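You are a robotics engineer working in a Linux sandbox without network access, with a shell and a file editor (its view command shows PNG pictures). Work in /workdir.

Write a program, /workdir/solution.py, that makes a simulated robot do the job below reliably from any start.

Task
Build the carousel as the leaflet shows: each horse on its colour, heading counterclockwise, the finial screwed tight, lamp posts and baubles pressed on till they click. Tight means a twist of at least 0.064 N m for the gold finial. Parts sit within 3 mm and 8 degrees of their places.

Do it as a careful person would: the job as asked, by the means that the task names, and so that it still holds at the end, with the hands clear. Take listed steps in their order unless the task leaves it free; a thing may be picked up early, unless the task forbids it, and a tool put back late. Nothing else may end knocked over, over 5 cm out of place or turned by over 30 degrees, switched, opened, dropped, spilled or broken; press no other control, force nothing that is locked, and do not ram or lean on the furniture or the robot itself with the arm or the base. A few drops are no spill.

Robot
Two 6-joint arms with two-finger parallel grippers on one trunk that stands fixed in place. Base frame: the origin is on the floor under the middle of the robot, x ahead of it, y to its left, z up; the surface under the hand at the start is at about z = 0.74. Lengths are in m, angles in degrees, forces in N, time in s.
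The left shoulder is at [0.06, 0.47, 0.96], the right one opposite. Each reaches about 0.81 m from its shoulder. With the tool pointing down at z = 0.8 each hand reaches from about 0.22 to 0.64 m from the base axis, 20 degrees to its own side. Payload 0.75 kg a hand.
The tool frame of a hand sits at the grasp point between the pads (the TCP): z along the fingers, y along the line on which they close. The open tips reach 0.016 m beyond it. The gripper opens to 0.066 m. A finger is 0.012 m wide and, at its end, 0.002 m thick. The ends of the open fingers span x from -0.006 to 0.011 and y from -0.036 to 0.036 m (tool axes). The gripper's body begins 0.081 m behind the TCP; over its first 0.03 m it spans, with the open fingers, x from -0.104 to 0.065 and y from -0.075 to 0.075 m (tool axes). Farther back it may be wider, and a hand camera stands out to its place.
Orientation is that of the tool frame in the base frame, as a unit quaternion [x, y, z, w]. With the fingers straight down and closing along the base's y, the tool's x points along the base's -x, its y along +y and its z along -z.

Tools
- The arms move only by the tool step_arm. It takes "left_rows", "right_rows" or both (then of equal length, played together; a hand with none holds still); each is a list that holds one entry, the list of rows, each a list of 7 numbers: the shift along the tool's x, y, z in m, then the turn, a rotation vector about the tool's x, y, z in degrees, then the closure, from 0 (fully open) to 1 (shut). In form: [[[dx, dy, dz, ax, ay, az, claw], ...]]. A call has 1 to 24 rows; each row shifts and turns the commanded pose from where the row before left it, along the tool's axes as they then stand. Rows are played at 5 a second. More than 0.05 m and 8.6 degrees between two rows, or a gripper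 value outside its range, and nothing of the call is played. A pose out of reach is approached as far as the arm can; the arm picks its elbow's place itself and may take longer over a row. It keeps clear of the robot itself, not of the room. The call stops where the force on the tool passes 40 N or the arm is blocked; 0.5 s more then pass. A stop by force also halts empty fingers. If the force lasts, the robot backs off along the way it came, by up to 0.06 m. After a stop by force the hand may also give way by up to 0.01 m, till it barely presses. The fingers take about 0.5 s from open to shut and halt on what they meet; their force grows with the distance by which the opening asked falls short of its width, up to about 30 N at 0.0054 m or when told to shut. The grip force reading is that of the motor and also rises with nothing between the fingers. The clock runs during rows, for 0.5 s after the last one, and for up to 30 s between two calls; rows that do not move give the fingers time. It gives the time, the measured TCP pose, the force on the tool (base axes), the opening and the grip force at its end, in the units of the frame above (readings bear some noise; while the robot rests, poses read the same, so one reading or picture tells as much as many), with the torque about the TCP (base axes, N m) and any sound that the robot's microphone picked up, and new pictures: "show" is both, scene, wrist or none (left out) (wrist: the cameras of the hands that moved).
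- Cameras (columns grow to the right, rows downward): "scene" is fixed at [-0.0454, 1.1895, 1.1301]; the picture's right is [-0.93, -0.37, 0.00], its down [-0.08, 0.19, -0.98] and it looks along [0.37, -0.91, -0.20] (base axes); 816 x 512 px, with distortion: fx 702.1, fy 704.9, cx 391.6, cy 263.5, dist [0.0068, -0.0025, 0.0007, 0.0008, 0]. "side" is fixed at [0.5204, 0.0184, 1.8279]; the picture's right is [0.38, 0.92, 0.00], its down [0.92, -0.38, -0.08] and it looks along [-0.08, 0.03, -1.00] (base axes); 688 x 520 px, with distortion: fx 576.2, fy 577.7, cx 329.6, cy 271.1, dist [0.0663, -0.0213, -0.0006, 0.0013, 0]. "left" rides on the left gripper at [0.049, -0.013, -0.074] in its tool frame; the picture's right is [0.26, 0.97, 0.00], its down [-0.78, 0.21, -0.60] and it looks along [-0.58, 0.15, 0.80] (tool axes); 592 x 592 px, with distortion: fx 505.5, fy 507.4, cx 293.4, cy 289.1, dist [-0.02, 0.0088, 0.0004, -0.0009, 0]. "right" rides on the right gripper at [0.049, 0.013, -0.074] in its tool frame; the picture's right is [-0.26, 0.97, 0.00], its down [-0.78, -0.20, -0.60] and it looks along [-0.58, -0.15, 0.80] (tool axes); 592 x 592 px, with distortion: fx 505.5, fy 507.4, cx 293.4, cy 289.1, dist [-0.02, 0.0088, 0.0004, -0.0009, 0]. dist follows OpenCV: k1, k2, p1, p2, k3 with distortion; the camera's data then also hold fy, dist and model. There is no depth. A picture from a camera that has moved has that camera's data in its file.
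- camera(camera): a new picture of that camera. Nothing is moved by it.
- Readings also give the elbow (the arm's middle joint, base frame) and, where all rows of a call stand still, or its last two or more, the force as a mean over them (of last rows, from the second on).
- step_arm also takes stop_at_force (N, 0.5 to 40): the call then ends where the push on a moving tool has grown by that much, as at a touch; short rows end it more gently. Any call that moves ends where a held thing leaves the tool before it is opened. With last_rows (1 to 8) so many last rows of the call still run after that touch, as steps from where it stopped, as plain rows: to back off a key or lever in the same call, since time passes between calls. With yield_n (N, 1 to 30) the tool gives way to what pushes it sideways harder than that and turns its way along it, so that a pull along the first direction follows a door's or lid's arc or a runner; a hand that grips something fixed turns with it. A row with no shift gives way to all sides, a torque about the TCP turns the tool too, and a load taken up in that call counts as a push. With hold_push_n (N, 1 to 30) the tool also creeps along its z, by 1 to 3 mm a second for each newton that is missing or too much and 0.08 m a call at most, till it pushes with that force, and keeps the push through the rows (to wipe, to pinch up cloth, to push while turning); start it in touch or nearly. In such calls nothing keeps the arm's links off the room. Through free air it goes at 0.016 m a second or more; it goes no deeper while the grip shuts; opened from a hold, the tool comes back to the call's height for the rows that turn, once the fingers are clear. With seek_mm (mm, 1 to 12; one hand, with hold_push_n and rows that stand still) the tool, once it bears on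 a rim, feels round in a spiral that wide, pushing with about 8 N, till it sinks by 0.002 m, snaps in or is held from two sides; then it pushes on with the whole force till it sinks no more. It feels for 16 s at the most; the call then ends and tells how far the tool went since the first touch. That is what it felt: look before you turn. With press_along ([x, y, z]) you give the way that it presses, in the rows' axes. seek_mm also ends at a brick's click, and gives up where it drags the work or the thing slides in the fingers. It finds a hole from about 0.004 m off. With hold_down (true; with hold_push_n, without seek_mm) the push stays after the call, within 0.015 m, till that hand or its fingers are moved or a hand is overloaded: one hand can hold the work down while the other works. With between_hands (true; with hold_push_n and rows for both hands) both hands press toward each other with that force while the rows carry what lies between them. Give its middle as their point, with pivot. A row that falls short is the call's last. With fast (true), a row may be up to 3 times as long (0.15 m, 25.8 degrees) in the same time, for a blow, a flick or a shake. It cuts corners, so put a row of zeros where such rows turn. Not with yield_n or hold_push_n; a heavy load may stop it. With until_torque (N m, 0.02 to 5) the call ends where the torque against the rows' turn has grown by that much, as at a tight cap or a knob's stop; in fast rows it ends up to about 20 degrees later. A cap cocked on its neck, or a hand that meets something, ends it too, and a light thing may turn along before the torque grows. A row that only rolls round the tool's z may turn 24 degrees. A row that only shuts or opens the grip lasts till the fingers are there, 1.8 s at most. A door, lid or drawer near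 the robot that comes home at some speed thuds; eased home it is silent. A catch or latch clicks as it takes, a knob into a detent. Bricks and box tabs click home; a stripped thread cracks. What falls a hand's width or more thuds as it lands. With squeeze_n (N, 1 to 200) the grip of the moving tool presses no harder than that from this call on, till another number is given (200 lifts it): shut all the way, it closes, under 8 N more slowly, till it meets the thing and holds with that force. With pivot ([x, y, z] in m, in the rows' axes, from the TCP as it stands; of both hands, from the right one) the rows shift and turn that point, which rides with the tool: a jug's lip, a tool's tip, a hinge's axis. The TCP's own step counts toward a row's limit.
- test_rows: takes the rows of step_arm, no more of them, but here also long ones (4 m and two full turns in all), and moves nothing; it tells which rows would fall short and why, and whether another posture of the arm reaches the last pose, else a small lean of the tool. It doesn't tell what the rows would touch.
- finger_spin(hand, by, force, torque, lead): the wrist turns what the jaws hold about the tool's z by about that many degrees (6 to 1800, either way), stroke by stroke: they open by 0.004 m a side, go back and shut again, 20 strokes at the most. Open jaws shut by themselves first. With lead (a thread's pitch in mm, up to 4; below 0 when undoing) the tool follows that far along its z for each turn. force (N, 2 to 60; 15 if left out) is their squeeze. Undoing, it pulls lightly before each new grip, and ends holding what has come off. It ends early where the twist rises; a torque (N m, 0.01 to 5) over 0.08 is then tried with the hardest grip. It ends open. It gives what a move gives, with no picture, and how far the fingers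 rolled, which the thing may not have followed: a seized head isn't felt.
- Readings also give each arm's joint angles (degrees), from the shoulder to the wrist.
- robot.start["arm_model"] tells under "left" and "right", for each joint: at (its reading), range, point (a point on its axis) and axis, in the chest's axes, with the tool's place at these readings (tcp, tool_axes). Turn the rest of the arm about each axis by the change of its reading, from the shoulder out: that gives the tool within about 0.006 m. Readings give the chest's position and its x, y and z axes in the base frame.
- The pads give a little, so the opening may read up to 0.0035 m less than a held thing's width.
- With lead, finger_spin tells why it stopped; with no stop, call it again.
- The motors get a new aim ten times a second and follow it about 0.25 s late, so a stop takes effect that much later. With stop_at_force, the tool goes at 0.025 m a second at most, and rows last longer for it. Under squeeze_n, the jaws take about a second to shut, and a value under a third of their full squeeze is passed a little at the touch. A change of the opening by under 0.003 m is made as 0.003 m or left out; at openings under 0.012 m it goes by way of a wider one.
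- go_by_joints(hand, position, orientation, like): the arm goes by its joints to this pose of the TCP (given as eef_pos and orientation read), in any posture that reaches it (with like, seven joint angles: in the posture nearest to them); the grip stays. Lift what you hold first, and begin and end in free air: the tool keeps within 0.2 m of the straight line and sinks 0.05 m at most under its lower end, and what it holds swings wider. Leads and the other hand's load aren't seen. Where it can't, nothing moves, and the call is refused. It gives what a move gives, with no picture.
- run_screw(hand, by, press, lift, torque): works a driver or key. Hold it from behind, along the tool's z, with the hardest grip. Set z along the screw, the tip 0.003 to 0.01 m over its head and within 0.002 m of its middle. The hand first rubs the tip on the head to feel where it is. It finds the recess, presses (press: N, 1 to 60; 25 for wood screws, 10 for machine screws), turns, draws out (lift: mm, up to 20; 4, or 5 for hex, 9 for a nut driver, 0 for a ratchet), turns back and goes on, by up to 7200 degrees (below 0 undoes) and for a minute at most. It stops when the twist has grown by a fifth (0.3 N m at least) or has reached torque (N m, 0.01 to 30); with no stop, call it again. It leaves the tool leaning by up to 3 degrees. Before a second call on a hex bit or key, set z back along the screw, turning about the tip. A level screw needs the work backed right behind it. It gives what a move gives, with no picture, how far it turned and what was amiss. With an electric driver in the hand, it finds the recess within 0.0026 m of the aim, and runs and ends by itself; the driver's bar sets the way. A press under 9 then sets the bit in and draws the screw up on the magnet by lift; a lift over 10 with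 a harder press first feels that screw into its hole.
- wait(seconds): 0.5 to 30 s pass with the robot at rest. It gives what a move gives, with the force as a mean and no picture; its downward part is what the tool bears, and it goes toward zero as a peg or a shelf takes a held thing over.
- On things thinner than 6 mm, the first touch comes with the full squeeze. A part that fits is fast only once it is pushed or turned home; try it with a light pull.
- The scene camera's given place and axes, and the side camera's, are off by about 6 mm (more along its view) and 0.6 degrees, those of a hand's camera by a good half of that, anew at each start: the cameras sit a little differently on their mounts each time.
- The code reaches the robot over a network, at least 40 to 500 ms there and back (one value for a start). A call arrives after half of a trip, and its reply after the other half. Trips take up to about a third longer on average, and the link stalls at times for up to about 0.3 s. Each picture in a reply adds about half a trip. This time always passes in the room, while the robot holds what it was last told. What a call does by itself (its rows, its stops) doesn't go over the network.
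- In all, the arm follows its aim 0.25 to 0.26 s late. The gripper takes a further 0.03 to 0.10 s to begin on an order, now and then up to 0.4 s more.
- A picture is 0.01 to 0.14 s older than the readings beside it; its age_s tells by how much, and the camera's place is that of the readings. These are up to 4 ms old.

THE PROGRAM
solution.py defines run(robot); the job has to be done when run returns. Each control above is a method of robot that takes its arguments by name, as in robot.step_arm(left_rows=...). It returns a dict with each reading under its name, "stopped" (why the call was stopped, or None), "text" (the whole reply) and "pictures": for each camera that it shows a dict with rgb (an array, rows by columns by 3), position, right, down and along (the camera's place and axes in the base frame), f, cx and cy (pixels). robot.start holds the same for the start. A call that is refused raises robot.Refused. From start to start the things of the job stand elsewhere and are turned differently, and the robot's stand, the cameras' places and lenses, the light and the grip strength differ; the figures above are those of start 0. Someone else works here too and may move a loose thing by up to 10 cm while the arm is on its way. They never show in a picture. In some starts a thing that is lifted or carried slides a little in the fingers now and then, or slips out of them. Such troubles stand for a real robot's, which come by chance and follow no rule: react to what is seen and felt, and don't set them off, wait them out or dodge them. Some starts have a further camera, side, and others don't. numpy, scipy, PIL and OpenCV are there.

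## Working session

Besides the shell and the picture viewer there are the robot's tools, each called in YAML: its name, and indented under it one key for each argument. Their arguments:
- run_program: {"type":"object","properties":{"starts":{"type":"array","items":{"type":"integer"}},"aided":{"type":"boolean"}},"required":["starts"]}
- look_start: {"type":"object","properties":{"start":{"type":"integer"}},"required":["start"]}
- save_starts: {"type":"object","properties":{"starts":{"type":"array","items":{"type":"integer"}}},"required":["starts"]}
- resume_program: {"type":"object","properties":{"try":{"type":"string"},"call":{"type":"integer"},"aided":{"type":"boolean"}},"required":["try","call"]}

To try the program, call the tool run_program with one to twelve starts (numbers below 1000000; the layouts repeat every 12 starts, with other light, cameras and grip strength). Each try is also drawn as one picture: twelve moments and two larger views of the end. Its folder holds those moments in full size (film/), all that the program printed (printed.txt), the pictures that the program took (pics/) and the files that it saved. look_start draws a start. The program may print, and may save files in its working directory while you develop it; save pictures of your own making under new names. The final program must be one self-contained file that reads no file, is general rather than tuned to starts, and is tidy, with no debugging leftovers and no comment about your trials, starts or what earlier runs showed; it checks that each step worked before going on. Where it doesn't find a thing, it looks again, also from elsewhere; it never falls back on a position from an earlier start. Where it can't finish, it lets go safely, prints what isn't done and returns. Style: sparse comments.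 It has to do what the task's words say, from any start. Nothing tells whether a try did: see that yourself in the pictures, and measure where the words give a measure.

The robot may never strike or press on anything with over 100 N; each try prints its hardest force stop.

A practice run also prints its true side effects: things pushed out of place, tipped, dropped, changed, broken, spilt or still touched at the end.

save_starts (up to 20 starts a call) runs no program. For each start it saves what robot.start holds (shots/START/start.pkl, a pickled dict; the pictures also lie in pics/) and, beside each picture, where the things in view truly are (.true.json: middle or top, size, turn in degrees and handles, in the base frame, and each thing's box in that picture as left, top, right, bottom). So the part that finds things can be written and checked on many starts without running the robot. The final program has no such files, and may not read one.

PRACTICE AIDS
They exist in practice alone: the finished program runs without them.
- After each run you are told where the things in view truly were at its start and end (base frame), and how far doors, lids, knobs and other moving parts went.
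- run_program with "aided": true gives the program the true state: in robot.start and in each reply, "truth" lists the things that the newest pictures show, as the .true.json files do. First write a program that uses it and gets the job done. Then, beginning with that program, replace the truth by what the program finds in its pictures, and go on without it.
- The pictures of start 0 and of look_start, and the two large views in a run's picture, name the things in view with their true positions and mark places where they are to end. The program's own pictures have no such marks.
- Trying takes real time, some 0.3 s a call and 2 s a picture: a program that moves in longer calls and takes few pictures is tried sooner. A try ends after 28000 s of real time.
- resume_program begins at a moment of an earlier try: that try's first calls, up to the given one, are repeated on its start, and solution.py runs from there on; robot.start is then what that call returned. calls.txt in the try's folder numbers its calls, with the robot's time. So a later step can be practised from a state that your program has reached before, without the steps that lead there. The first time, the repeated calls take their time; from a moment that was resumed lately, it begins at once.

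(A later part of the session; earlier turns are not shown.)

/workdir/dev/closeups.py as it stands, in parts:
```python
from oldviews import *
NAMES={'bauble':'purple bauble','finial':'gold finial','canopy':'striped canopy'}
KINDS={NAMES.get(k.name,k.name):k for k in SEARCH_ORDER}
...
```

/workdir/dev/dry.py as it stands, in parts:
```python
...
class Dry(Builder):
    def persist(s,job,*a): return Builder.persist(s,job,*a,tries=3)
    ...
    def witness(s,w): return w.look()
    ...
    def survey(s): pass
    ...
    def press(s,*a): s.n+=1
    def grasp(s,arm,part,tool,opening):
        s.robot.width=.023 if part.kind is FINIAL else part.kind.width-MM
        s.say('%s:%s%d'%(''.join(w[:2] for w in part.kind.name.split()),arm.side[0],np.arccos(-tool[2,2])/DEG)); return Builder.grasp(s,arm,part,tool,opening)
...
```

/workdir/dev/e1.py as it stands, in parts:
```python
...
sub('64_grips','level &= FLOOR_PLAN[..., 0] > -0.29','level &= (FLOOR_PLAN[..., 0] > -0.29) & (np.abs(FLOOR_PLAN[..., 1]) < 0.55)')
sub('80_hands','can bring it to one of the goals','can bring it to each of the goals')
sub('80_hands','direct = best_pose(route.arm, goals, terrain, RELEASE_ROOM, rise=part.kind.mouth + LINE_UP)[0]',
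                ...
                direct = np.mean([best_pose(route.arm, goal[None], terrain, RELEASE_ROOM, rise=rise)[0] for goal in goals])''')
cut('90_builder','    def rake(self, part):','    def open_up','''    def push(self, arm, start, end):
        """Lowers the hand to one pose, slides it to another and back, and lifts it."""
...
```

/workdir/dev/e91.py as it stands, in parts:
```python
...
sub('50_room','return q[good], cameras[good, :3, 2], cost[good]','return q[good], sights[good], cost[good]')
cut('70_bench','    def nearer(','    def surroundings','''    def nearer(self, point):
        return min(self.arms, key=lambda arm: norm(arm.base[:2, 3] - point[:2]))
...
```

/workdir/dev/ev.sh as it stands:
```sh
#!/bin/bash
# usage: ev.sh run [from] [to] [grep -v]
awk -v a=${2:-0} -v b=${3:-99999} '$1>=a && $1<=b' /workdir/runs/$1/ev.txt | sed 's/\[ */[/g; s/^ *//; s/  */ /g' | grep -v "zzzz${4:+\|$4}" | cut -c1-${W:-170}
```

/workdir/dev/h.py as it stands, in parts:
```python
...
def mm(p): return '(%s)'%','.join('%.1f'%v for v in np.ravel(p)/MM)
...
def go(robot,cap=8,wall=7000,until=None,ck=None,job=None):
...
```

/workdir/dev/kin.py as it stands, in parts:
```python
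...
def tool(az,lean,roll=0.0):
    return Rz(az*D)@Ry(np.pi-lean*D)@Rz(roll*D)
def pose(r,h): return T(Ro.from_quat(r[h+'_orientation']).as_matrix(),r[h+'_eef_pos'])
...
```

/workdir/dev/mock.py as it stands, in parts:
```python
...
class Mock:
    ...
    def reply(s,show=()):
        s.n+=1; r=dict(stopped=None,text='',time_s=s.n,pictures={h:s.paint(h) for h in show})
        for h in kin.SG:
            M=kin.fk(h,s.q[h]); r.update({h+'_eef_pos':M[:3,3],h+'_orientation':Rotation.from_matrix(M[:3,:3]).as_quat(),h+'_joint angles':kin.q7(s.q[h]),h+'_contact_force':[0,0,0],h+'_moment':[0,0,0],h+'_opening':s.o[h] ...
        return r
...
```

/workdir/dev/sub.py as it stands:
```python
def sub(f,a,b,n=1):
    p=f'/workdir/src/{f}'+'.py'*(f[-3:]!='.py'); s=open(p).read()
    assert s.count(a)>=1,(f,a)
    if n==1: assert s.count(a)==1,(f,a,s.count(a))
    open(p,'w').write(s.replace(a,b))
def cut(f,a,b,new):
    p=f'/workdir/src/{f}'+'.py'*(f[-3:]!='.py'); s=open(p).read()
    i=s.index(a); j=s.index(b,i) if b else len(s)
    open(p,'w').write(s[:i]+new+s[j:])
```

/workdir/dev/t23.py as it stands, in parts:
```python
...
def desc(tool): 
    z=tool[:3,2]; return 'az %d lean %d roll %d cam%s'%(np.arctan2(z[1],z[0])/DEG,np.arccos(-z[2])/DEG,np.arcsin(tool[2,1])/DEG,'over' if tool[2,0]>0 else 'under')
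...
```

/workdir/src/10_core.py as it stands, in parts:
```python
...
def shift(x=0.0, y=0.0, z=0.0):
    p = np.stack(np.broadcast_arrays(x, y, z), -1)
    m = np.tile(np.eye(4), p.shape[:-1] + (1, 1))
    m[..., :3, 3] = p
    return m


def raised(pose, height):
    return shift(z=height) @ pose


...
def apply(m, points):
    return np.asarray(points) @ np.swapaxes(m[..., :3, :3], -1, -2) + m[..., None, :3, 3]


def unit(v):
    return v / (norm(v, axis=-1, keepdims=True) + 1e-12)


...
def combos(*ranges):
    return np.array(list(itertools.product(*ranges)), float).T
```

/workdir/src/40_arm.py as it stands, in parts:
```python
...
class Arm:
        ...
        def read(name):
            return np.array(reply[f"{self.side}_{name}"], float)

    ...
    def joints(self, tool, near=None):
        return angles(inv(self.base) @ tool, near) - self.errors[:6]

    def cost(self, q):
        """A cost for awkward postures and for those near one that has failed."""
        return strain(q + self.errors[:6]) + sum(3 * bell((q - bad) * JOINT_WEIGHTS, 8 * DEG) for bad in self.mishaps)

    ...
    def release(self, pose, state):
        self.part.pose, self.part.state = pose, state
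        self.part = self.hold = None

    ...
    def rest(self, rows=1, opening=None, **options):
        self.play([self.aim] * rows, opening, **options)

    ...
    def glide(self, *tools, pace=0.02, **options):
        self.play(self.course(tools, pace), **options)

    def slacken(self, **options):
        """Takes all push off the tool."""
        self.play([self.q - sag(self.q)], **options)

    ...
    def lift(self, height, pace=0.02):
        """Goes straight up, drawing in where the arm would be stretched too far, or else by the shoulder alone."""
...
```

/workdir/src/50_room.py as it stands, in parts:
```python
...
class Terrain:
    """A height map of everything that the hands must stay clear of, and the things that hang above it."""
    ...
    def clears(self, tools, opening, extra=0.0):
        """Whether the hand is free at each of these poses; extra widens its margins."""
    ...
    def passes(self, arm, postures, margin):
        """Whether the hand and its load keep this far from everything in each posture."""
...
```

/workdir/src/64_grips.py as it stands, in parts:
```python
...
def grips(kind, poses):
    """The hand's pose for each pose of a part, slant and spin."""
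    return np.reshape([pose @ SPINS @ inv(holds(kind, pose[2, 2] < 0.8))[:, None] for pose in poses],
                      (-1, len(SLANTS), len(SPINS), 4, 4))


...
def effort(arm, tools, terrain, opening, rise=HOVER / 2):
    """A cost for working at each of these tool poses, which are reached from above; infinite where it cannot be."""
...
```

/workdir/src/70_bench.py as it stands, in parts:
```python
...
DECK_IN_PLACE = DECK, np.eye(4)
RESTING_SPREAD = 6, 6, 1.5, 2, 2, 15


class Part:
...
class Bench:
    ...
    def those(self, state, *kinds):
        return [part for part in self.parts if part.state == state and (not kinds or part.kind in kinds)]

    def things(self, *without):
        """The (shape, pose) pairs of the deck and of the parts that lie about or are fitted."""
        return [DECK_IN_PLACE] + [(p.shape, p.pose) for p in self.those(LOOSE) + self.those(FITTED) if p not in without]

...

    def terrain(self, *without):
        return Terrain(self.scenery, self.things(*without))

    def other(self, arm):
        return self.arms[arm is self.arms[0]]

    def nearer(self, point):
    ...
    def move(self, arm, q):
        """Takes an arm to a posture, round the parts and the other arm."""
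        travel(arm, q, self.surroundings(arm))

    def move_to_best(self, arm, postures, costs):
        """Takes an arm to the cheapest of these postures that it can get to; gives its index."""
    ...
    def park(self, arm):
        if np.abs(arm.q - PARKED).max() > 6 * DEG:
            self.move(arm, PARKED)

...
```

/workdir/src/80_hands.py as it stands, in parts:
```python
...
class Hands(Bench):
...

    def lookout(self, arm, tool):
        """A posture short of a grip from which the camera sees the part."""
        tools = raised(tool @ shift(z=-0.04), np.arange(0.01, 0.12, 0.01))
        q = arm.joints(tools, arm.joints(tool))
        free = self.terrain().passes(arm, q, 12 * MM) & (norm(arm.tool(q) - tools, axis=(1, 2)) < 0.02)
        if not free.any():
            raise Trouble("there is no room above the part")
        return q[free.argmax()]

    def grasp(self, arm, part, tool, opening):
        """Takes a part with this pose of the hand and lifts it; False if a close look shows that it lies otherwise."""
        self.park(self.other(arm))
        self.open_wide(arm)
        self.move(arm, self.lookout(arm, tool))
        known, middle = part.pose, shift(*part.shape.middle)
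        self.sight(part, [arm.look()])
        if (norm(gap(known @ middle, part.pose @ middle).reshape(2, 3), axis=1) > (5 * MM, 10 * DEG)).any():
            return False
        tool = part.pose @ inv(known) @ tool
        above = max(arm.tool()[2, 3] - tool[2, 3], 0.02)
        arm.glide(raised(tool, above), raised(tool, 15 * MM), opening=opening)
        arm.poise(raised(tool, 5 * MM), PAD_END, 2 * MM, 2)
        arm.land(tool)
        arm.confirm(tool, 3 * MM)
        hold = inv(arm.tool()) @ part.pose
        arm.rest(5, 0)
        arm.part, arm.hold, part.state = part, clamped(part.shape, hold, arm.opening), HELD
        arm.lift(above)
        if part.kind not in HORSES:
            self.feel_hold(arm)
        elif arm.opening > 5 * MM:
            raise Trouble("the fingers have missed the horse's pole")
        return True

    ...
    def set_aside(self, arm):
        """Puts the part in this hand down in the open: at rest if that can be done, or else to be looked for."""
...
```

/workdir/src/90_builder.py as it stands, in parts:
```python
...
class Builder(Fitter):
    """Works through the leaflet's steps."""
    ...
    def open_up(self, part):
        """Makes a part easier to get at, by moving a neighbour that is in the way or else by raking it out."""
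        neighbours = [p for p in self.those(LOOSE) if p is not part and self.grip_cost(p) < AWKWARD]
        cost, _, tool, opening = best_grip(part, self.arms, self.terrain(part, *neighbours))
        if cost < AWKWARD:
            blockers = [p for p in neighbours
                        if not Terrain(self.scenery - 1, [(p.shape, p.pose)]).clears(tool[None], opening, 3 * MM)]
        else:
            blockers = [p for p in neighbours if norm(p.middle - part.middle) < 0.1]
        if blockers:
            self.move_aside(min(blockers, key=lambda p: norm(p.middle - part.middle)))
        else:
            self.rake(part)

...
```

```bash
cd /workdir; cp -r src src_bak11; cd dev; cat > e30.py <<'EOF'
from sub import *
cut('80_hands','    def lookout(','    def grasp(','''    def go_over(self, arm, tool):
        """Takes a hand to a posture short of a grip from which its camera sees the part."""
        back, rise = combos(range(0, 70, 20), range(10, 120, 10)) * MM
        tools = raised(tool @ shift(z=-back), rise)
        q = arm.joints(tools, arm.joints(tool))
        aside = np.arccos(unit((inv(tools @ arm.mount) @ tool @ PINCH)[:, :3, 3])[:, 2])
        costs = 0.3 * np.minimum(arm.cost(q), 30) + 50 * (np.abs(back - 0.04) + rise) + 15 * np.maximum(aside - 22 * DEG, 0)
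        free = self.terrain().passes(arm, q, 12 * MM) & (norm(arm.tool(q) - tools, axis=(1, 2)) < 0.02)
        try:
            self.move_to_best(arm, q[free], costs[free])
        except NoWay:
            arm.mishaps.append(arm.joints(tool))
            raise

''')
sub('80_hands','self.move(arm, self.lookout(arm, tool))','self.go_over(arm, tool)')
sub('70_bench','''    def terrain(self, *without):
        return Terrain(self.scenery, self.things(*without))
''','''    def terrain(self, *without):
        """The height map without these parts. Standing horses fall at a touch and get a wider berth."""
        berths = [(horse.shape, offset @ horse.pose) for horse in self.those(LOOSE, *HORSES)
                  if horse not in without and horse.pose[2, 2] > 0.9 for offset in BERTH]
        return Terrain(self.scenery, self.things(*without) + berths)
''')
sub('70_bench','RESTING_SPREAD = 6, 6, 1.5, 2, 2, 15\n','RESTING_SPREAD = 6, 6, 1.5, 2, 2, 15\nBERTH = shift(*combos((-3, 3), (-3, 3)) * MM)\n')
sub('90_builder','clears(tool[None], opening, 3 * MM)]','clears(tool[None], opening, 5 * MM)]')
EOF
python3 e30.py; cat dry.py; cat mock.py | head -70; cat /workdir/src/66_raking.py
```

```text
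"""dry run of the planning on a kinematic mock, no vision"""
from x import *
from mock import Mock
import traceback
class M(Mock):
    def step_arm(s,show=None,**k):
        r=Mock.step_arm(s,None,**k); s.t=getattr(s,'t',0)+.8
        for h in ('left','right'):
            if h+'_rows' in k: s.t+=.2*len(k[h+'_rows'][0])
            if s.o[h]<1e-4: r[h+'_opening']=s.width
        return r
    def go_by_joints(s,**k):
        s.t=getattr(s,'t',0)+2.2; r=Mock.go_by_joints(s,**k)
        for h in ('left','right'):
            if s.o[h]<1e-4: r[h+'_opening']=s.width
        return r
class V:
    def __init__(s): s.screens=[]
    def cover(s,*a): pass
Arm.look=lambda arm:(arm.rest(),V())[1]
class Dry(Builder):
    def persist(s,job,*a): return Builder.persist(s,job,*a,tries=3)
    n=0; log=''
    def say(s,t): s.log+=t+' '
    def sight(s,p,v,*a): pass
    def feel_hold(s,a): pass
    def witness(s,w): return w.look()
    def register(s,v,seat): return v
    def measure(s,p,pose,v,spread=None):
        if p.kind is FINIAL and spread==(1.5,1.5,2,2,2,2): return raised(pose,-3*MM),.8
        return pose,.8
    def wind(s,arm,f,h,t): s.say('stroke%d'%((len(t)-1)*7.5))
    def square_up(s,c,pose,*a): return pose
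    def survey(s): pass
    def find(s):
        for p in s.those(MISSING):
            spot=np.r_[p.middle[:2],ground(p.middle)]; s.look_at(s.nearer(spot),spot,.27); p.state=LOOSE
            if p.pose[2,2]<.95: p.pose=dropped(p.shape,(shift(*p.middle)@turn(Z,np.arctan2(p.pose[1,2],p.pose[0,2]))@turn(Y,p.kind.rests[1])@shift(*-p.shape.middle))[None])[0]
            s.say('->(%d,%d)'%tuple(p.middle[:2]/MM))
    def clicks(s): return s.n
    def press(s,*a): s.n+=1
    def grasp(s,arm,part,tool,opening):
        s.robot.width=.023 if part.kind is FINIAL else part.kind.width-MM
        s.say('%s:%s%d'%(''.join(w[:2] for w in part.kind.name.split()),arm.side[0],np.arccos(-tool[2,2])/DEG)); return Builder.grasp(s,arm,part,tool,opening)
    def put_down(s,arm,pose,*a): s.say('?' if a else 'v' if pose[2,2]>.9 else '_'); Builder.put_down(s,arm,pose,*a)
    def rake(s,p): s.say('RAKE(%d,%d)'%tuple(p.middle[:2]/MM)); Builder.rake(s,p)
    def sink(s,arm,goal): s.say('=%d'%(np.arccos(-arm.tool()[2,2])/DEG)); return Builder.sink(s,arm,goal)
    def recover(s): s.say('RECOVER'); Builder.recover(s)
import lib
_init=Trouble.__init__
def ti(s,*a):
    _init(s,*a); print('   at',' '.join(f.name for f in traceback.extract_stack()[4:-1]))
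Trouble.__init__=ti
lib.refine=lambda kind,start,*a,**k:(start,.8)
if __name__=='__main__':
  for s in map(int,sys.argv[1:]):
    r=M(s); r.start=pickle.load(open(f'/workdir/dev/known{s}.pkl','rb'))['start']; b=fill(Dry(r),s); t0=time.process_time()
    try: b.build(); b.withdraw()
    except Trouble as e: print('FAIL',e); pickle.dump([(p.pose,p.state) for p in b.parts],open(f'fail{s}.pkl','wb'))
    except Exception: traceback.print_exc()
    print(s,'done',b.done,'cpu %.0f sim %.0f calls %d'%(time.process_time()-t0,r.t,r.n),b.log,flush=True)
from lib import *
import kin
class Refused(Exception): pass
class Mock:
    """kinematics only; pictures painted from the model"""
    Refused=Refused
    def __init__(s,start=0,y0=.1,items=()):
        s.start=pickle.load(open(f'/workdir/shots/{start}/start.pkl','rb')); s.q={h:kin.q6(s.start[h+'_joint angles']) for h in kin.SG}
        s.aim={h:kin.fk(h,s.q[h]) for h in kin.SG}; s.o={h:.066 for h in kin.SG}; s.W=shift(.525,y0,.79); s.items=list(items); s.n=0
        s.M={h:inv(kin.pose(s.start,h))@View(s.start['pictures'][h]).read for h in kin.SG}
    def paint(s,h):
        p=dict(s.start['pictures'][h]); C=kin.fk(h,s.q[h])@s.M[h]; p.update(position=C[:3,3],right=C[:3,0],down=C[:3,1],along=C[:3,2],dist=np.zeros(5)); v=View(p); v.pose=inv(s.W)@C
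        rgb=np.uint8([(200,160,115),(133,127,120),(200,140,40),(240,230,205),(150,90,200),(50,160,140),(230,90,140),(35,35,35),(150,70,100),(50,40,30)])
        im=np.zeros((592,592,3),np.uint8); im[:]=rgb[0]
        for sh,po in [(TRAY,np.eye(4)),(DECK,np.eye(4))]+s.items:
            c=apply(po,sh.corners.reshape(-1,3)).reshape(-1,3,3); f=((v.pose[:3,3]-c[:,0])*(sh.normals@po[:3,:3].T)).sum(1)>0
            f&=((c-v.pose[:3,3])@v.pose[:3,2]).min(1)>.01
            for t,k in zip(v.project(c[f]),sh.colours[f]): cv2.fillConvexPoly(im,np.int32(np.round(t*16)),rgb[k].tolist(),8,4)
        p['rgb']=cv2.GaussianBlur(im,(0,0),.8); return p
    def reply(s,show=()):
        s.n+=1; r=dict(stopped=None,text='',time_s=s.n,pictures={h:s.paint(h) for h in show})
        for h in kin.SG:
            M=kin.fk(h,s.q[h]); r.update({h+'_eef_pos':M[:3,3],h+'_orientation':Rotation.from_matrix(M[:3,:3]).as_quat(),h+'_joint angles':kin.q7(s.q[h]),h+'_contact_force':[0,0,0],h+'_moment':[0,0,0],h+'_opening':s.o[h],h+'_grip_force':0})
        return r
    def follow(s,h,near):
        g=np.array([1,1,1,1,1,1.]); g[[0,3,5]]=kin.SG[h]; a=angles(inv(shift(*kin.sh(h)))@s.aim[h],near*g); c=a+sag(a)
        s.q[h]=np.clip(s.q[h]*g,c-FRICTION,c+FRICTION)*g
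    def go_by_joints(s,hand,position,orientation,like):
        s.aim[hand]=frame(Rotation.from_quat(orientation).as_matrix(),position); s.follow(hand,kin.q6(like)); return s.reply()
    def step_arm(s,show=None,**k):
        hs=[h for h in kin.SG if h+'_rows' in k]
        for h in hs:
            rows=k[h+'_rows'][0]; assert 1<=len(rows)<=24
            for r in rows:
                assert norm(r[:3])<=.05 and norm(r[3:6])<=8.6 and 0<=r[6]<=1,r
                s.aim[h]=s.aim[h]@twist(np.r_[r[:3],np.array(r[3:6])*DEG]); s.follow(h,s.q[h]); s.o[h]=.066*(1-r[6])
        return s.reply(hs if show=='wrist' else ())

# ---------------------------------------------------------------- pushing parts out of corners

PUSH_LENGTHS = np.array([12, 22, 34]) * MM
PUSH_GRID = combos(range(-84, 85, 4), range(-240, 241, 4)).T * MM
RAKE_GAP, RAKE_LIFT, RUN_UP, ROLL_ON = np.array([4, 3, 22, 7]) * MM
RAKE_HALVES = np.array([8, 5]) * MM
RAKE_CORNERS = np.c_[combos((-8, 8), (-5, 5), [0]), combos((-2, 2), (-2, 2), [15]), combos((-22, 22), (-6, 6), [30])].T * MM


class Raking:
    """Plans the pushes that bring a part to where a hand gets at it, from every spot near it.

    A bauble goes where it is pushed; the other parts roll square to their axis or slide along it."""

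    def __init__(self, part, arms, terrain):
        self.part, self.terrain = part, terrain
        points = apply(part.pose, part.shape.points[:150])
        self.body = points - np.r_[part.middle[:2], points[:, 2].min()]
        spots = part.middle[:2] + PUSH_GRID[np.argsort(norm(PUSH_GRID, axis=1))]
        spots = np.c_[spots, ground(spots)]
        free = self.free(np.float32(spots[:, None]) + np.float32(self.body * (1, 1, 0.75) + (0, 0, 2.5 * MM)), 0)[1]
        self.spots = spots[np.r_[True, free[1:] & (spots[1:, 2] < 0)]]
        self.axle = part.kind is not BAUBLE and abs(part.pose[2, 2]) < 0.8
        self.headings = np.arctan2(*part.pose[1::-1, 2]) * self.axle + np.arange(0, 360, 90 if self.axle else 15) * DEG
        self.ahead = turn(Z, self.headings)[:, None, :3, 0]
        self.backs = RAKE_GAP - (self.body @ self.ahead[:, 0].T).min(0)
        distance = np.min([norm(self.spots[:, :2] - arm.base[:2, 3], axis=1) for arm in arms], 0)
        ends, tolls = self.outcomes((np.maximum(distance - 0.72, 0) / 0.02) ** 2)
        blocked = np.where(self.roomy(), 0, np.inf)
        self.worth = 10 * distance + 25 * ~self.easy(arms)
        for _ in range(16):
            self.costs = tolls + self.worth[ends].mean(0)
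            self.worth = np.minimum(self.worth, (self.costs + blocked).min((1, 2)))

    def free(self, points, margin):
        """For each set of points, whether it is free from above, and whether it is free at least under the wind-up key."""
        above = self.terrain.height(points, margin) < points[..., 2]
        by_key = (points[..., 2] < KEY_SPOT[2]) & (norm(points[..., :2] - KEY_SPOT[:2], axis=-1) < 17 * MM)
        return above.all(-1), (above | by_key & (norm(points[..., :2], axis=-1) > DECK_RADIUS + margin)).all(-1)

    def outcomes(self, remoteness):
        """For each stray, spot, heading and length of a push the spot where it ends, and what the push costs."""
        spots, tree = self.spots[:, None, None], cKDTree(self.spots[:, :2])
        strays = np.array([-1, 0, 1])[:, None, None, None]
        ways = turn(Z, self.headings[:, None] + strays * (6 if self.axle else 13) * DEG)[..., :2, 0]
        aims = spots[..., :2] + ways * (PUSH_LENGTHS + ROLL_ON * (strays == 0))[..., None]
        rubs, ends = tree.query(aims)
        rubs += tree.query((spots[..., :2] + aims[1]) / 2)[0]
        perched = (ground(spots[:, 0] + self.body[self.body[:, 2] < 1.5 * MM]) != self.spots[:, 2:]).mean(1)
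        tolls = np.maximum(rubs - 5.6 * MM, 0) / (2 * MM) + (4 * perched + remoteness)[ends]
        tolls += 12 * (ground(aims) < spots[..., 2]) + 30 * (self.spots[ends, 2] > spots[..., 2])
        return ends, 1 + tolls.mean(0)

    def rakes(self, heading, quarter, aside):
        """Poses of the rake behind a part at the origin, and whether it would meet the part from there."""
        broad = quarter % 2
        poses = turn(Z, self.headings[heading]) @ shift(-self.backs[heading] - RAKE_HALVES[broad], aside * MM, RAKE_LIFT)
        meets = np.abs(aside) * MM < RAKE_HALVES[1 - broad] - 2.5 * MM + 15 * MM * self.axle * (heading % 2)
        return poses @ turn(Z, quarter * 90 * DEG), meets

    def roomy(self):
        """For each spot, heading and length, whether there is room for the corners of the rake."""
        roomy = np.zeros((len(self.spots), len(self.headings), len(PUSH_LENGTHS)), bool)
        stations = np.r_[-RUN_UP, -RUN_UP / 2, 0, PUSH_LENGTHS + RAKE_GAP][:, None, None]
        for heading, quarter, aside in itertools.product(range(len(self.headings)), (0, 1), (-15, -5, 0, 5, 15)):
            pose, meets = self.rakes(heading, quarter, aside)
            if meets:
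                path = np.float32(stations * self.ahead[heading] + apply(pose, RAKE_CORNERS))
                above, free = self.free(np.float32(self.spots[:, None, None]) + path, 4.5 * MM)
                entry = above[:, 2] | above[:, 0] & free[:, 1] & free[:, 2]
                roomy[:, heading] |= entry[:, None] & np.logical_and.accumulate(free[:, 3:], 1)
        return roomy

    def easy(self, arms):
        """For each spot, whether a hand would get at the part there."""
        offsets = self.spots - self.spots[0]
        probes = offsets[(np.abs(wrap(offsets[:, :2], 12 * MM)) < MM).all(1)]
        good = np.zeros(len(probes), bool)
        turns = attitudes(self.headings[0] / DEG + np.arange(0, 360, 22.5), (20, 35, 47), (0, 180))
        for arm, (tools, opening, costs) in itertools.product(arms, odd_grips(self.part, turns, [10.5])):
            costs = costs + effort(arm, shift(*probes[~good].T)[:, None] @ tools, self.terrain, opening)
            good[~good] = costs.min(1) < 3.5
        return good[cKDTree(probes).query(offsets, 2)[1]].all(1)

    def pushes(self, rake):
        """The best next pushes with the foot of the shape `rake`: its first and last poses, the part's shift, the costs."""
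        options = combos(range(len(self.headings)), range(len(PUSH_LENGTHS)), range(4), (0, 1), (-15, -5, -2, 0, 2, 5, 15))
        heading, length, quarter, run_up, aside = options.astype(int)
        poses, meets = self.rakes(heading, quarter, aside)
        stations = np.linspace(-RUN_UP * run_up, PUSH_LENGTHS[length] + RAKE_GAP, 6, axis=1)
        paths = shift(*(self.spots[0] + stations[..., None] * self.ahead[heading]).T).swapaxes(0, 1) @ poses[:, None]
        costs = 4 * self.costs[0, heading, length] + 0.8 * (1 - quarter % 2) + 0.1 * np.abs(aside) + 0.5 * run_up
        costs[~meets] = np.inf
        outline = np.float32(np.r_[rake.vertices, rake.points[:150]])
        for margin, penalty in ((1.5 * MM, np.inf), (3 * MM, 8)):
            good = np.flatnonzero(np.isfinite(costs))
            above, free = self.free(apply(np.float32(paths[good]), outline), margin)
            costs[good[~(above[:, 0] & free.all(1))]] += penalty
        best = np.arange(0, len(costs), 14) + costs.reshape(-1, 14).argmin(1)
        best = best[np.argsort(costs[best])[:min(np.isfinite(costs[best]).sum(), 36)]]
        return paths[best][:, [0, -1]], self.ahead[heading[best], 0] * PUSH_LENGTHS[length[best], None], costs[best]
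```

```bash
cd /workdir/dev; W=135 bash ev.sh 028_start36 77 2000 "seek\|find\|set_aside"
```

```text
79 t166 sight -> (-137.6,-52.7,-5.9) [true-(0.4,1.3,-0.2) tilt0 yaw-172 vs tilt0 yaw-172]
104 t209 sight -> (151.6,43.3,-41.4) [true-(0.5,0.0,-0.6) tilt86 yaw-28 vs tilt83 yaw91]
104 t209 put_down (-198.0,-21.5,-50.0) tilt0 ()
111 t222 move_aside bauble(151.6,43.3,-41.4)
111 t222 grasp bauble (151.6,43.3,-41.4) l az -40 lean 35 roll 5 camover op37
116 t231 sight -> (151.9,43.0,-42.4) [true-(0.2,0.3,0.4) tilt86 yaw-28 vs tilt83 yaw91]
122 t242 feel_hold -> op22.6 [true-(0.9,-0.7,-0.2) tilt88 yaw-24 vs tilt95 yaw-148]
122 t242 put_down (-9.7,236.5,-31.1) tilt83 ()
129 t253 open_up bauble(104.0,-26.2,-29.3)
129 t253 rake bauble(104.0,-26.2,-29.3)
129 t253 grasp tealH (-197.8,-21.4,-6.0) l az -7 lean 39 roll 0 camunder op15
133 t271 sight -> (-197.9,-22.1,-4.9) [true-(0.8,-0.3,-1.1) tilt0 yaw31 vs tilt0 yaw30]
158 t316 sight -> (112.7,8.2,-30.5) [true-(0.5,-0.0,0.5) tilt86 yaw149 vs tilt83 yaw-51]
158 t316 put_down (-198.0,-21.5,-50.0) tilt0 ()
166 t333 move_aside bauble(112.7,8.2,-30.5)
166 t333 grasp bauble (112.7,8.2,-30.5) l az -19 lean 29 roll -9 camunder op37
171 t341 sight -> (112.2,8.0,-30.5) [true-(1.0,0.2,0.5) tilt86 yaw149 vs tilt83 yaw-48]
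177 t351 feel_hold -> op14.6 [true-(0.2,0.4,0.5) tilt81 yaw132 vs tilt86 yaw-85]
177 t351 put_down (-32.2,140.5,-31.1) tilt83 ()
185 t363 open_up post(128.4,-167.7,-37.2)
185 t363 move_aside post(53.0,-193.1,-31.1)
185 t363 grasp post (53.0,-193.1,-31.1) r az 69 lean 15 roll 0 camunder op24
190 t374 sight -> (53.0,-193.5,-30.6) [true-(0.0,-0.5,-0.4) tilt90 yaw-20 vs tilt89 yaw159]
193 t380 TROUBLE the right hand falls short @ persist make_way open_up move_aside grasp confirm
193 t380 recover 
194 t381 make_way ck=380.6
194 t381 open_up post(128.4,-167.7,-37.2)
194 t381 move_aside post(53.0,-193.5,-30.6)
194 t381 grasp post (53.0,-193.5,-30.6) r az 59 lean 29 roll 0 camunder op28
199 t390 sight -> (52.5,-193.7,-30.0) [true-(0.5,-0.3,-1.0) tilt90 yaw-20 vs tilt89 yaw159]
205 t400 feel_hold -> op12.7 [true-(0.7,0.1,-1.2) tilt89 yaw-25 vs tilt88 yaw148]
205 t400 put_down (-200.6,-168.0,-43.2) tilt90 ()
212 t414 open_up post(128.4,-167.7,-37.2)
212 t414 rake post(128.4,-167.7,-37.2)
212 t414 grasp whiteH (-210.9,-239.3,-6.4) r az -44 lean 47 roll 0 camunder op15
218 t427 sight -> (-209.2,-240.4,-7.5) [true-(-1.1,1.9,1.5) tilt0 yaw173 vs tilt0 yaw174]
241 t466 sight -> (129.0,-153.8,-36.1) [true-(-0.0,-0.2,-0.9) tilt111 yaw15 vs tilt111 yaw178]
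241 t466 put_down (-199.5,-266.0,-50.0) tilt0 ()
248 t479 grasp whiteH (-199.8,-266.0,-6.0) r az 37 lean 53 roll 0 camunder op15
253 t489 sight -> (-201.5,-263.6,-6.1) [true-(1.3,-0.4,0.2) tilt0 yaw180 vs tilt0 yaw-179]
304 t562 sight -> (135.5,-174.5,-43.2) [true-(-0.5,0.5,0.2) tilt90 yaw-9 vs tilt89 yaw-9]
320 t590 sight -> (134.3,-182.7,-42.7) [true-(-0.3,-0.3,-0.3) tilt90 yaw-6 vs tilt90 yaw-6]
320 t590 put_down (-199.5,-266.0,-50.0) tilt0 ()
328 t609 grasp whiteH (-199.6,-266.2,-6.0) r az 127 lean 54 roll 0 camover op15
331 t617 sight -> (-199.2,-263.5,-5.8) [true-(0.3,1.1,-0.2) tilt0 yaw-131 vs tilt0 yaw-130]
331 t617 grasp whiteH (-199.2,-263.5,-5.8) r az 116 lean 54 roll 0 camover op15
333 t622 sight -> (-199.3,-263.6,-5.6) [true-(0.4,1.2,-0.4) tilt0 yaw-131 vs tilt0 yaw-130]
353 t656 sight -> (133.6,-204.6,-42.7) [true-(0.4,0.6,-0.3) tilt90 yaw-5 vs tilt90 yaw-5]
370 t688 put_down (-199.5,-266.0,-50.0) tilt0 ()
377 t704 grasp whiteH (-199.7,-266.1,-6.0) r az 127 lean 15 roll 0 camunder op15
381 t713 sight -> (-200.2,-264.6,-5.7) [true-(0.3,-0.0,-0.3) tilt0 yaw-150 vs tilt0 yaw-150]
387 t725 put_down (-175.5,-231.5,-50.0) tilt0 ()
394 t739 grasp whiteH (-175.4,-231.3,-6.0) r az 97 lean 62 roll 0 camover op15
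398 t748 sight -> (-174.4,-230.9,-4.9) [true-(0.1,0.8,-1.1) tilt0 yaw60 vs tilt0 yaw60]
429 t794 sight -> (195.6,-237.4,-43.8) [true-(-0.6,-0.6,0.8) tilt90 yaw-169 vs tilt90 yaw11]
449 t829 sight -> (204.9,-273.9,-43.4) [true-(-0.9,-0.1,0.4) tilt90 yaw-169 vs tilt90 yaw8]
474 t866 sight -> (208.4,-286.3,-42.4) [true-(-0.4,0.3,-0.6) tilt90 yaw-169 vs tilt89 yaw14]
474 t866 put_down (-199.5,-266.0,-50.0) tilt0 ()
482 t884 grasp whiteH (-199.4,-265.8,-6.0) r az -37 lean 53 roll 0 camunder op15
487 t896 sight -> (-195.4,-265.0,-5.6) [true-(0.1,-1.1,-0.4) tilt0 yaw60 vs tilt0 yaw60]
510 t934 sight -> (175.4,-283.9,-43.0) [true-(-0.4,-0.1,-0.0) tilt90 yaw-8 vs tilt89 yaw-7]
529 t964 sight -> (184.1,-288.6,-43.9) [true-(-1.1,-0.4,0.9) tilt90 yaw-3 vs tilt89 yaw2]
551 t1000 sight -> (151.3,-282.5,-43.2) [true-(-0.3,0.5,0.2) tilt90 yaw169 vs tilt89 yaw0]
551 t1000 put_down (-199.5,-266.0,-50.0) tilt0 ()
559 t1017 END until cpu161
```

```bash
cd /workdir/dev; cat logr.py; cat > xf.py <<'EOF'
"""finial torque experiment"""
from h import *
def tr(self,arm,*names):
    r=self.robot.camera(camera='scene'); T={t['name']:t for t in r.get('truth') or []}
    if not all(n in T for n in names):
        r=self.robot.camera(camera=arm.side); T.update({t['name']:t for t in r.get('truth') or []})
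    return ' '.join('%s%s t%d y%.0f'%(n[:3],mm(np.array(T[n]['centre'])-self.O).replace('.0',''),T[n]['tilt'],T[n]['yaw']) for n in names if n in T)
def xwind(self,arm,finial,home,tools):
    ev=lib.ev; state=dict(n=0)
    def M(): return '%.2f'%arm.wrench[5]
    def grip(sq,left):
        arm.rest(4,0,squeeze_n=sq); return raised(tools,left-MM)
    def back(stroke): arm.rest(2,FINIAL_OPENING,squeeze_n=200); arm.glide(*raised(stroke[::-1],MM))
    def measure():
        pose,q=self.measure(finial,finial.pose,[self.witness(arm)],(1.5,1.5,2,2,2,2)); left=np.clip(pose[2,3]-home[2,3],0,THREAD); finial.pose=raised(home,left); return left,pose[2,3]-home[2,3]
    def short(sq,left,raw,n=4):
        stroke=grip(sq,left)[:n]; o=arm.opening; g=arm.reply[arm.side+'_grip_force']; s=M(); hold=inv(arm.tool())@finial.pose
        arm.glide(*stroke[1:]); s+=' mv '+M(); arm.rest(1); s+=' r1 '+M(); arm.rest(5); s+=' r5 '+M(); arm.rest(5); s+=' r5 '+M()+' f%s'%np.round(arm.wrench[:3])
        d=gap(finial.pose,arm.tool()@hold)
        ev('short sq%d g%.0f raw%.2f op%.1f>%.1f %s d%s %.0f %s'%(sq,g,raw/MM,o/MM,arm.opening/MM,s,mm(d[:3]),d[5]/DEG,tr(self,arm,'gold finial','striped canopy')))
        if not state['n']: state['n']=1; ev(arm.reply['text'][:900].replace('\n',' | '))
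        back(stroke)
    for count in range(60):
        left,raw=measure()
        if left<.75*MM: break
        if left<1.6*MM: short(14,left,raw)
        stroke=grip(14,left); arm.glide(*stroke[1:]); back(stroke)
    for count in range(16):
        left,raw=measure(); short(14,left,raw)
    for sq in (10,14,18,18,22,22,26,26,30,30,200,200,200,200,14):
        left,raw=measure(); short(sq,left,raw)
def job(b):
    Builder.wind=xwind; b.survey()
    for step in STEPS[8:12]: b.persist(b.step,*step)
def xlet_go(self, arm, pose, state):
    name=arm.part.kind.name; horse='horse' in name
    def probe(s):
        if horse: lib.ev('probe %s tool%s %s %s'%(s,mm(apply(arm.tool(),[PAD_END])),desc(arm.tool()),tr(self,arm,name)))
    probe('landed'); arm.slacken(); probe('slack')
    width, terrain = max(arm.opening + MM, arm.part.kind.width), self.terrain()
    roomy = terrain.clears(raised(arm.tool(), 4 * MM)[None], width + FINGER_ROOM)[0]
    arm.release(pose, state)
    arm.rest(3, width + (FINGER_ROOM if roomy else RELEASE_ROOM)); probe('open')
    arm.lift(HOVER, pace=0.01); probe('lifted')
def horsejob(b):
    Builder.let_go=xlet_go; b.survey()
    horse=b.those(LOOSE,HORSES[3])[0]; arm=b.arms[0]; rng=np.random.default_rng(3)
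    def once():
        terrain=b.terrain(horse); tools=grips(horse.kind,[horse.pose])[0]; c=effort(arm,tools,terrain,.015)
        if horse.pose[2,2]>.9: c[(SLANTS>-39*DEG)|(SLANTS<-55*DEG)]=np.inf
        else: c=c+6*np.abs(tools[...,2,1])
        c=c+rng.uniform(0,1,c.shape); t=tools[np.unravel_index(c.argmin(),c.shape)]
        if b.grasp(arm,horse,t,.015): b.set_aside(arm); b.park(arm); lib.ev('probe parked '+tr(b,arm,horse.kind.name))
    for _ in range(9): b.persist(once)
EOF
cat > /workdir/solution.py <<'EOF'
import sys,os
sys.path.insert(0,'/workdir/dev')
from h import *
import xf
def run(robot):
    s=int(os.getcwd().split('start')[-1])
    go(robot,cap=5,wall=5000,job=xf.job if s%12 in (2,4,7) else xf.horsejob)
EOF
timeout 550 python3 dry.py 1 > /tmp/d1.txt 2>&1 & timeout 550 python3 dry.py 2 > /tmp/d2.txt 2>&1; wait; cut -c1-700 /tmp/d1.txt /tmp/d2.txt
```

```text
import pickle,time
class Log:
    def __init__(s,robot):
        s._r=robot; s.Refused=robot.Refused; s.start=robot.start; s._f=open('log.pkl','wb'); s.n=0
        pickle.dump(('start',{},robot.start,time.time()),s._f); s._f.flush()
    def __getattr__(s,name):
        f=getattr(s._r,name)
        def g(**k):
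            s.n+=1
            try: r=f(**k)
            except s.Refused as e: pickle.dump(("refused",k,None,time.time()),s._f); print("REFUSED",name,str(e)[:160]); raise
            pickle.dump((name,k,r,time.time()),s._f); s._f.flush(); return r
        return g
def load(d):
    out=[]
    with open(d+'/log.pkl','rb') as f:
        while True:
            try: out.append(pickle.load(f))
            except EOFError: break
    return out
1 done 16 cpu 70 sim 1094 calls 633 RAKE(113,19) teho:r39 ->(96,48) ->(79,78) ->(55,102) v lapo:r29 _ lapo:r27 =62 lapo:r14 _ lapo:r28 =62 lapo:r29 ? ->(-217,38) lapo:r14 _ lapo:r16 =74 lapo:r40 _ lapo:r27 =62 puho:r24 =24 whho:r24 =25 teho:r15 =14 piho:r14 =15 loco:r14 =15 upco:r35 =54 ca:r32 =32 fi:l32 =54 stroke142 ba:l21 =62 ba:l28 =54 ba:l25 _ ba:r50 =33 ba:l40 =40 
2 done 16 cpu 48 sim 986 calls 578 lapo:r42 _ lapo:l42 =47 lapo:l40 =50 lapo:r35 _ lapo:r0 _ lapo:r28 =62 lapo:r45 ? ->(-41,-401) lapo:r49 =39 puho:l25 =24 whho:l15 =14 teho:l25 =24 piho:r46 =47 loco:r43 v loco:l15 =15 upco:r54 =53 ca:l25 =25 fi:l38 =46 stroke142 ba:l7 =75 ba:l25 =24 ba:l15 =14 ba:l29 =54 
```

```bash
cd /workdir/dev; sed -i "s/for step in STEPS\[8:12\]: b.persist(b.step,\*step)/for step in STEPS[4:12]: b.persist(b.step,*step)/" xf.py; python3 - <<'EOF'
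s=open('/workdir/dev/xf.py').read()
s=s.replace("for n in names if n in T)\n","for n in names if n in T)+(len(names)>1)*''.join(' LEAN '+n for n in T if 'horse' in n and T[n]['tilt']>2)\n")
open('/workdir/dev/xf.py','w').write(s)
EOF
python3 -c "import xf"
```

```text
(no output)
```

run_program:
  starts: [50,52,55,41,48]
  aided: true

```text
start 50: the program ran to its end; ended at 1337 s after 769 calls; force stops 0; side effects: none; picture: runs/029_start50/film.png
truly, at the start (base frame, m): pink horse middle [0.345, -0.15, 0.784], turned 109.0 degrees; teal horse middle [0.322, -0.049, 0.784], turned -11.0 degrees; purple horse middle [0.358, 0.06, 0.784], turned 22.0 degrees; white horse middle [0.38, 0.003, 0.784], turned -103.0 degrees; lower column middle [0.37, -0.184, 0.757], turned 96.0 degrees; upper column middle [0.53, -0.195, 0.797], turned -90.0 degrees; striped canopy middle [0.51, 0.28, 0.775], turned -90.0 degrees; lamp post middle [0.644, 0.205, 0.759], turned -1.0 degrees; lamp post middle [0.62, -0.033, 0.759], turned -63.0 degrees; lamp post middle [0.558, -0.124, 0.759], turned 64.0 degrees; lamp post middle [0.655, -0.138, 0.753], turned -15.0 degrees; gold finial middle [0.389, 0.24, 0.752], turned -166.0 degrees; purple bauble middle [0.6, 0.386, 0.76], turned -147.0 degrees; purple bauble middle [0.627, 0.343, 0.763], turned -90.0 degrees; purple bauble middle [0.649, 0.311, 0.76], turned -89.0 degrees; purple bauble middle [0.627, 0.239, 0.763], turned -90.0 degrees
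truly, at the end (base frame, m): pink horse middle [0.477, 0.097, 0.824], turned -92.0 degrees; teal horse middle [0.528, 0.052, 0.824], turned -2.0 degrees; purple horse middle [0.574, 0.103, 0.824], turned 88.0 degrees; white horse middle [0.523, 0.148, 0.824], turned 178.0 degrees; lower column middle [0.525, 0.1, 0.805], turned 175.0 degrees; upper column middle [0.525, 0.1, 0.872], turned -4.0 degrees; striped canopy middle [0.526, 0.101, 0.893], turned 86.0 degrees; lamp post middle [0.644, 0.205, 0.759], turned -1.0 degrees; lamp post middle [0.62, -0.033, 0.759], turned -63.0 degrees; lamp post middle [0.558, -0.124, 0.759], turned 64.0 degrees; lamp post middle [0.655, -0.138, 0.753], turned -15.0 degrees; gold finial middle [0.525, 0.101, 0.933], turned 70.0 degrees; purple bauble middle [0.601, 0.386, 0.76], turned -147.0 degrees; purple bauble middle [0.627, 0.343, 0.763], turned -90.0 degrees; purple bauble middle [0.649, 0.311, 0.76], turned -89.0 degrees; purple bauble middle [0.627, 0.239, 0.763], turned -90.0 degrees
done 0 t1337 ok

start 52: the program ran to its end; ended at 1630 s after 975 calls; force stops 0; side effects: none; picture: runs/029_start52/film.png
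truly, at the start (base frame, m): pink horse middle [0.403, -0.268, 0.784], turned 68.0 degrees; teal horse middle [0.465, -0.145, 0.789], turned -90.0 degrees; purple horse middle [0.53, -0.145, 0.789], turned -90.0 degrees; white horse middle [0.53, -0.23, 0.789], turned -90.0 degrees; lower column middle [0.329, -0.373, 0.765], turned -146.0 degrees; upper column middle [0.341, -0.063, 0.792], turned 151.0 degrees; striped canopy middle [0.51, 0.18, 0.775], turned -90.0 degrees; lamp post middle [0.656, -0.185, 0.753], turned -60.0 degrees; lamp post middle [0.625, -0.068, 0.759], turned -22.0 degrees; lamp post middle [0.64, -0.222, 0.759], turned -74.0 degrees; lamp post middle [0.615, -0.302, 0.759], turned -3.0 degrees; gold finial middle [0.475, 0.308, 0.764], turned -32.0 degrees; purple bauble middle [0.611, 0.281, 0.76], turned 17.0 degrees; purple bauble middle [0.564, 0.297, 0.76], turned 66.0 degrees; purple bauble middle [0.682, 0.232, 0.748], turned 82.0 degrees; purple bauble middle [0.637, 0.094, 0.76], turned -37.0 degrees
truly, at the end (base frame, m): pink horse middle [0.477, -0.003, 0.824], turned -91.0 degrees; teal horse middle [0.528, -0.048, 0.824], turned -1.0 degrees; purple horse middle [0.573, 0.003, 0.824], turned 88.0 degrees; white horse middle [0.522, 0.048, 0.824], turned 179.0 degrees; lower column middle [0.525, 0.0, 0.805], turned 86.0 degrees; upper column middle [0.525, 0.0, 0.872], turned -6.0 degrees; striped canopy middle [0.525, 0.0, 0.893], turned 176.0 degrees; lamp post middle [0.655, -0.185, 0.753], turned -84.0 degrees; lamp post middle [0.625, -0.068, 0.759], turned -22.0 degrees; lamp post middle [0.64, -0.222, 0.759], turned -75.0 degrees; lamp post middle [0.615, -0.302, 0.759], turned -4.0 degrees; gold finial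 middle [0.525, 0.0, 0.933], turned 36.0 degrees; purple bauble middle [0.612, 0.281, 0.76], turned 17.0 degrees; purple bauble middle [0.564, 0.297, 0.76], turned 66.0 degrees; purple bauble middle [0.682, 0.232, 0.748], turned 82.0 degrees; purple bauble middle [0.637, 0.094, 0.76], turned -37.0 degrees
done 0 t1630 ok

start 55: the program ran to its end; ended at 1643 s after 820 calls; force stops 0; side effects: none; picture: runs/029_start55/film.png
truly, at the start (base frame, m): pink horse middle [0.411, -0.026, 0.784], turned 45.0 degrees; teal horse middle [0.412, 0.04, 0.784], turned 43.0 degrees; purple horse middle [0.406, -0.172, 0.784], turned -7.0 degrees; white horse middle [0.403, -0.133, 0.784], turned -170.0 degrees; lower column middle [0.47, -0.279, 0.765], turned 88.0 degrees; upper column middle [0.53, -0.195, 0.797], turned -90.0 degrees; striped canopy middle [0.447, 0.307, 0.775], turned 107.0 degrees; lamp post middle [0.601, -0.048, 0.759], turned -144.0 degrees; lamp post middle [0.565, -0.089, 0.759], turned -65.0 degrees; lamp post middle [0.622, -0.085, 0.759], turned -26.0 degrees; lamp post middle [0.634, -0.186, 0.759], turned 68.0 degrees; gold finial middle [0.552, 0.473, 0.749], turned 177.0 degrees; purple bauble middle [0.598, 0.362, 0.76], turned -37.0 degrees; purple bauble middle [0.583, 0.398, 0.76], turned -165.0 degrees; purple bauble middle [0.637, -0.044, 0.76], turned 77.0 degrees; purple bauble middle [0.571, 0.288, 0.76], turned -107.0 degrees
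truly, at the end (base frame, m): pink horse middle [0.477, 0.097, 0.824], turned -92.0 degrees; teal horse middle [0.528, 0.052, 0.824], turned -2.0 degrees; purple horse middle [0.573, 0.103, 0.824], turned 88.0 degrees; white horse middle [0.523, 0.148, 0.824], turned 178.0 degrees; lower column middle [0.525, 0.1, 0.805], turned 86.0 degrees; upper column middle [0.525, 0.1, 0.872], turned 87.0 degrees; striped canopy middle [0.526, 0.101, 0.893], turned -93.0 degrees; lamp post middle [0.6, -0.048, 0.759], turned -144.0 degrees; lamp post middle [0.565, -0.089, 0.759], turned -65.0 degrees; lamp post middle [0.622, -0.085, 0.759], turned -26.0 degrees; lamp post middle [0.634, -0.186, 0.759], turned 68.0 degrees; gold finial middle [0.525, 0.1, 0.933], turned -105.0 degrees; purple bauble middle [0.598, 0.362, 0.76], turned -37.0 degrees; purple bauble middle [0.583, 0.398, 0.76], turned -165.0 degrees; purple bauble middle [0.637, -0.045, 0.76], turned 77.0 degrees; purple bauble middle [0.571, 0.288, 0.76], turned -107.0 degrees
done 0 t1643 ok

start 41: the program ran to its end; ended at 376 s after 258 calls; force stops 0; side effects: none; picture: runs/029_start41/film.png
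truly, at the start (base frame, m): pink horse middle [0.465, -0.23, 0.789], turned -90.0 degrees; teal horse middle [0.357, 0.0, 0.784], turned 0.0 degrees; purple horse middle [0.402, -0.081, 0.784], turned -87.0 degrees; white horse middle [0.53, -0.23, 0.789], turned -90.0 degrees; lower column middle [0.414, -0.408, 0.765], turned 160.0 degrees; upper column middle [0.342, -0.184, 0.757], turned 81.0 degrees; striped canopy middle [0.422, 0.226, 0.775], turned 16.0 degrees; lamp post middle [0.566, -0.174, 0.759], turned 9.0 degrees; lamp post middle [0.662, -0.084, 0.747], turned 0.0 degrees; lamp post middle [0.667, -0.178, 0.747], turned -28.0 degrees; lamp post middle [0.59, -0.267, 0.759], turned -14.0 degrees; gold finial middle [0.511, 0.344, 0.749], turned -162.0 degrees; purple bauble middle [0.601, 0.297, 0.76], turned 120.0 degrees; purple bauble middle [0.626, 0.233, 0.76], turned -10.0 degrees; purple bauble middle [0.631, 0.013, 0.76], turned -102.0 degrees; purple bauble middle [0.671, 0.133, 0.748], turned 112.0 degrees
truly, at the end (base frame, m): pink horse middle [0.465, -0.23, 0.789], turned -90.0 degrees; teal horse middle [0.353, 0.091, 0.784], turned 0.0 degrees; purple horse middle [0.402, -0.081, 0.784], turned -87.0 degrees; white horse middle [0.53, -0.23, 0.789], turned -90.0 degrees; lower column middle [0.414, -0.408, 0.765], turned 160.0 degrees; upper column middle [0.342, -0.184, 0.757], turned 81.0 degrees; striped canopy middle [0.422, 0.226, 0.775], turned 16.0 degrees; lamp post middle [0.566, -0.174, 0.759], turned 9.0 degrees; lamp post middle [0.662, -0.084, 0.747], turned 0.0 degrees; lamp post middle [0.667, -0.178, 0.747], turned -28.0 degrees; lamp post middle [0.59, -0.267, 0.759], turned -14.0 degrees; gold finial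 middle [0.511, 0.344, 0.749], turned -162.0 degrees; purple bauble middle [0.601, 0.297, 0.76], turned 120.0 degrees; purple bauble middle [0.626, 0.233, 0.76], turned -10.0 degrees; purple bauble middle [0.631, 0.013, 0.76], turned -102.0 degrees; purple bauble middle [0.671, 0.133, 0.748], turned 112.0 degrees
done 0 t376 ok

start 48: the program ran to its end; ended at 459 s after 258 calls; force stops 0; side effects: none; picture: runs/029_start48/film.png
truly, at the start (base frame, m): pink horse middle [0.371, -0.019, 0.784], turned 127.0 degrees; teal horse middle [0.383, 0.048, 0.784], turned -172.0 degrees; purple horse middle [0.53, -0.045, 0.789], turned -90.0 degrees; white horse middle [0.31, -0.138, 0.784], turned 173.0 degrees; lower column middle [0.474, -0.33, 0.765], turned -93.0 degrees; upper column middle [0.53, -0.195, 0.797], turned -90.0 degrees; striped canopy middle [0.39, 0.314, 0.772], turned -11.0 degrees; lamp post middle [0.653, -0.068, 0.753], turned -6.0 degrees; lamp post middle [0.578, -0.094, 0.759], turned -20.0 degrees; lamp post middle [0.605, 0.199, 0.759], turned -74.0 degrees; lamp post middle [0.578, -0.155, 0.759], turned 57.0 degrees; gold finial middle [0.404, 0.19, 0.752], turned 78.0 degrees; purple bauble middle [0.572, 0.396, 0.76], turned 142.0 degrees; purple bauble middle [0.627, 0.343, 0.763], turned -90.0 degrees; purple bauble middle [0.629, 0.073, 0.76], turned -143.0 degrees; purple bauble middle [0.666, 0.113, 0.748], turned -91.0 degrees
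truly, at the end (base frame, m): pink horse middle [0.371, -0.019, 0.784], turned 127.0 degrees; teal horse middle [0.37, 0.084, 0.756], turned 18.0 degrees; purple horse middle [0.53, -0.045, 0.789], turned -90.0 degrees; white horse middle [0.31, -0.138, 0.784], turned 173.0 degrees; lower column middle [0.474, -0.33, 0.765], turned -93.0 degrees; upper column middle [0.53, -0.195, 0.797], turned -90.0 degrees; striped canopy middle [0.39, 0.314, 0.772], turned -11.0 degrees; lamp post middle [0.653, -0.068, 0.753], turned -6.0 degrees; lamp post middle [0.578, -0.094, 0.759], turned -20.0 degrees; lamp post middle [0.605, 0.199, 0.759], turned -74.0 degrees; lamp post middle [0.578, -0.155, 0.759], turned 57.0 degrees; gold finial middle [0.404, 0.19, 0.752], turned 78.0 degrees; purple bauble middle [0.572, 0.396, 0.76], turned 142.0 degrees; purple bauble middle [0.627, 0.343, 0.763], turned -90.0 degrees; purple bauble middle [0.629, 0.073, 0.76], turned -143.0 degrees; purple bauble middle [0.666, 0.113, 0.748], turned -91.0 degrees
done 0 t458 ok
```

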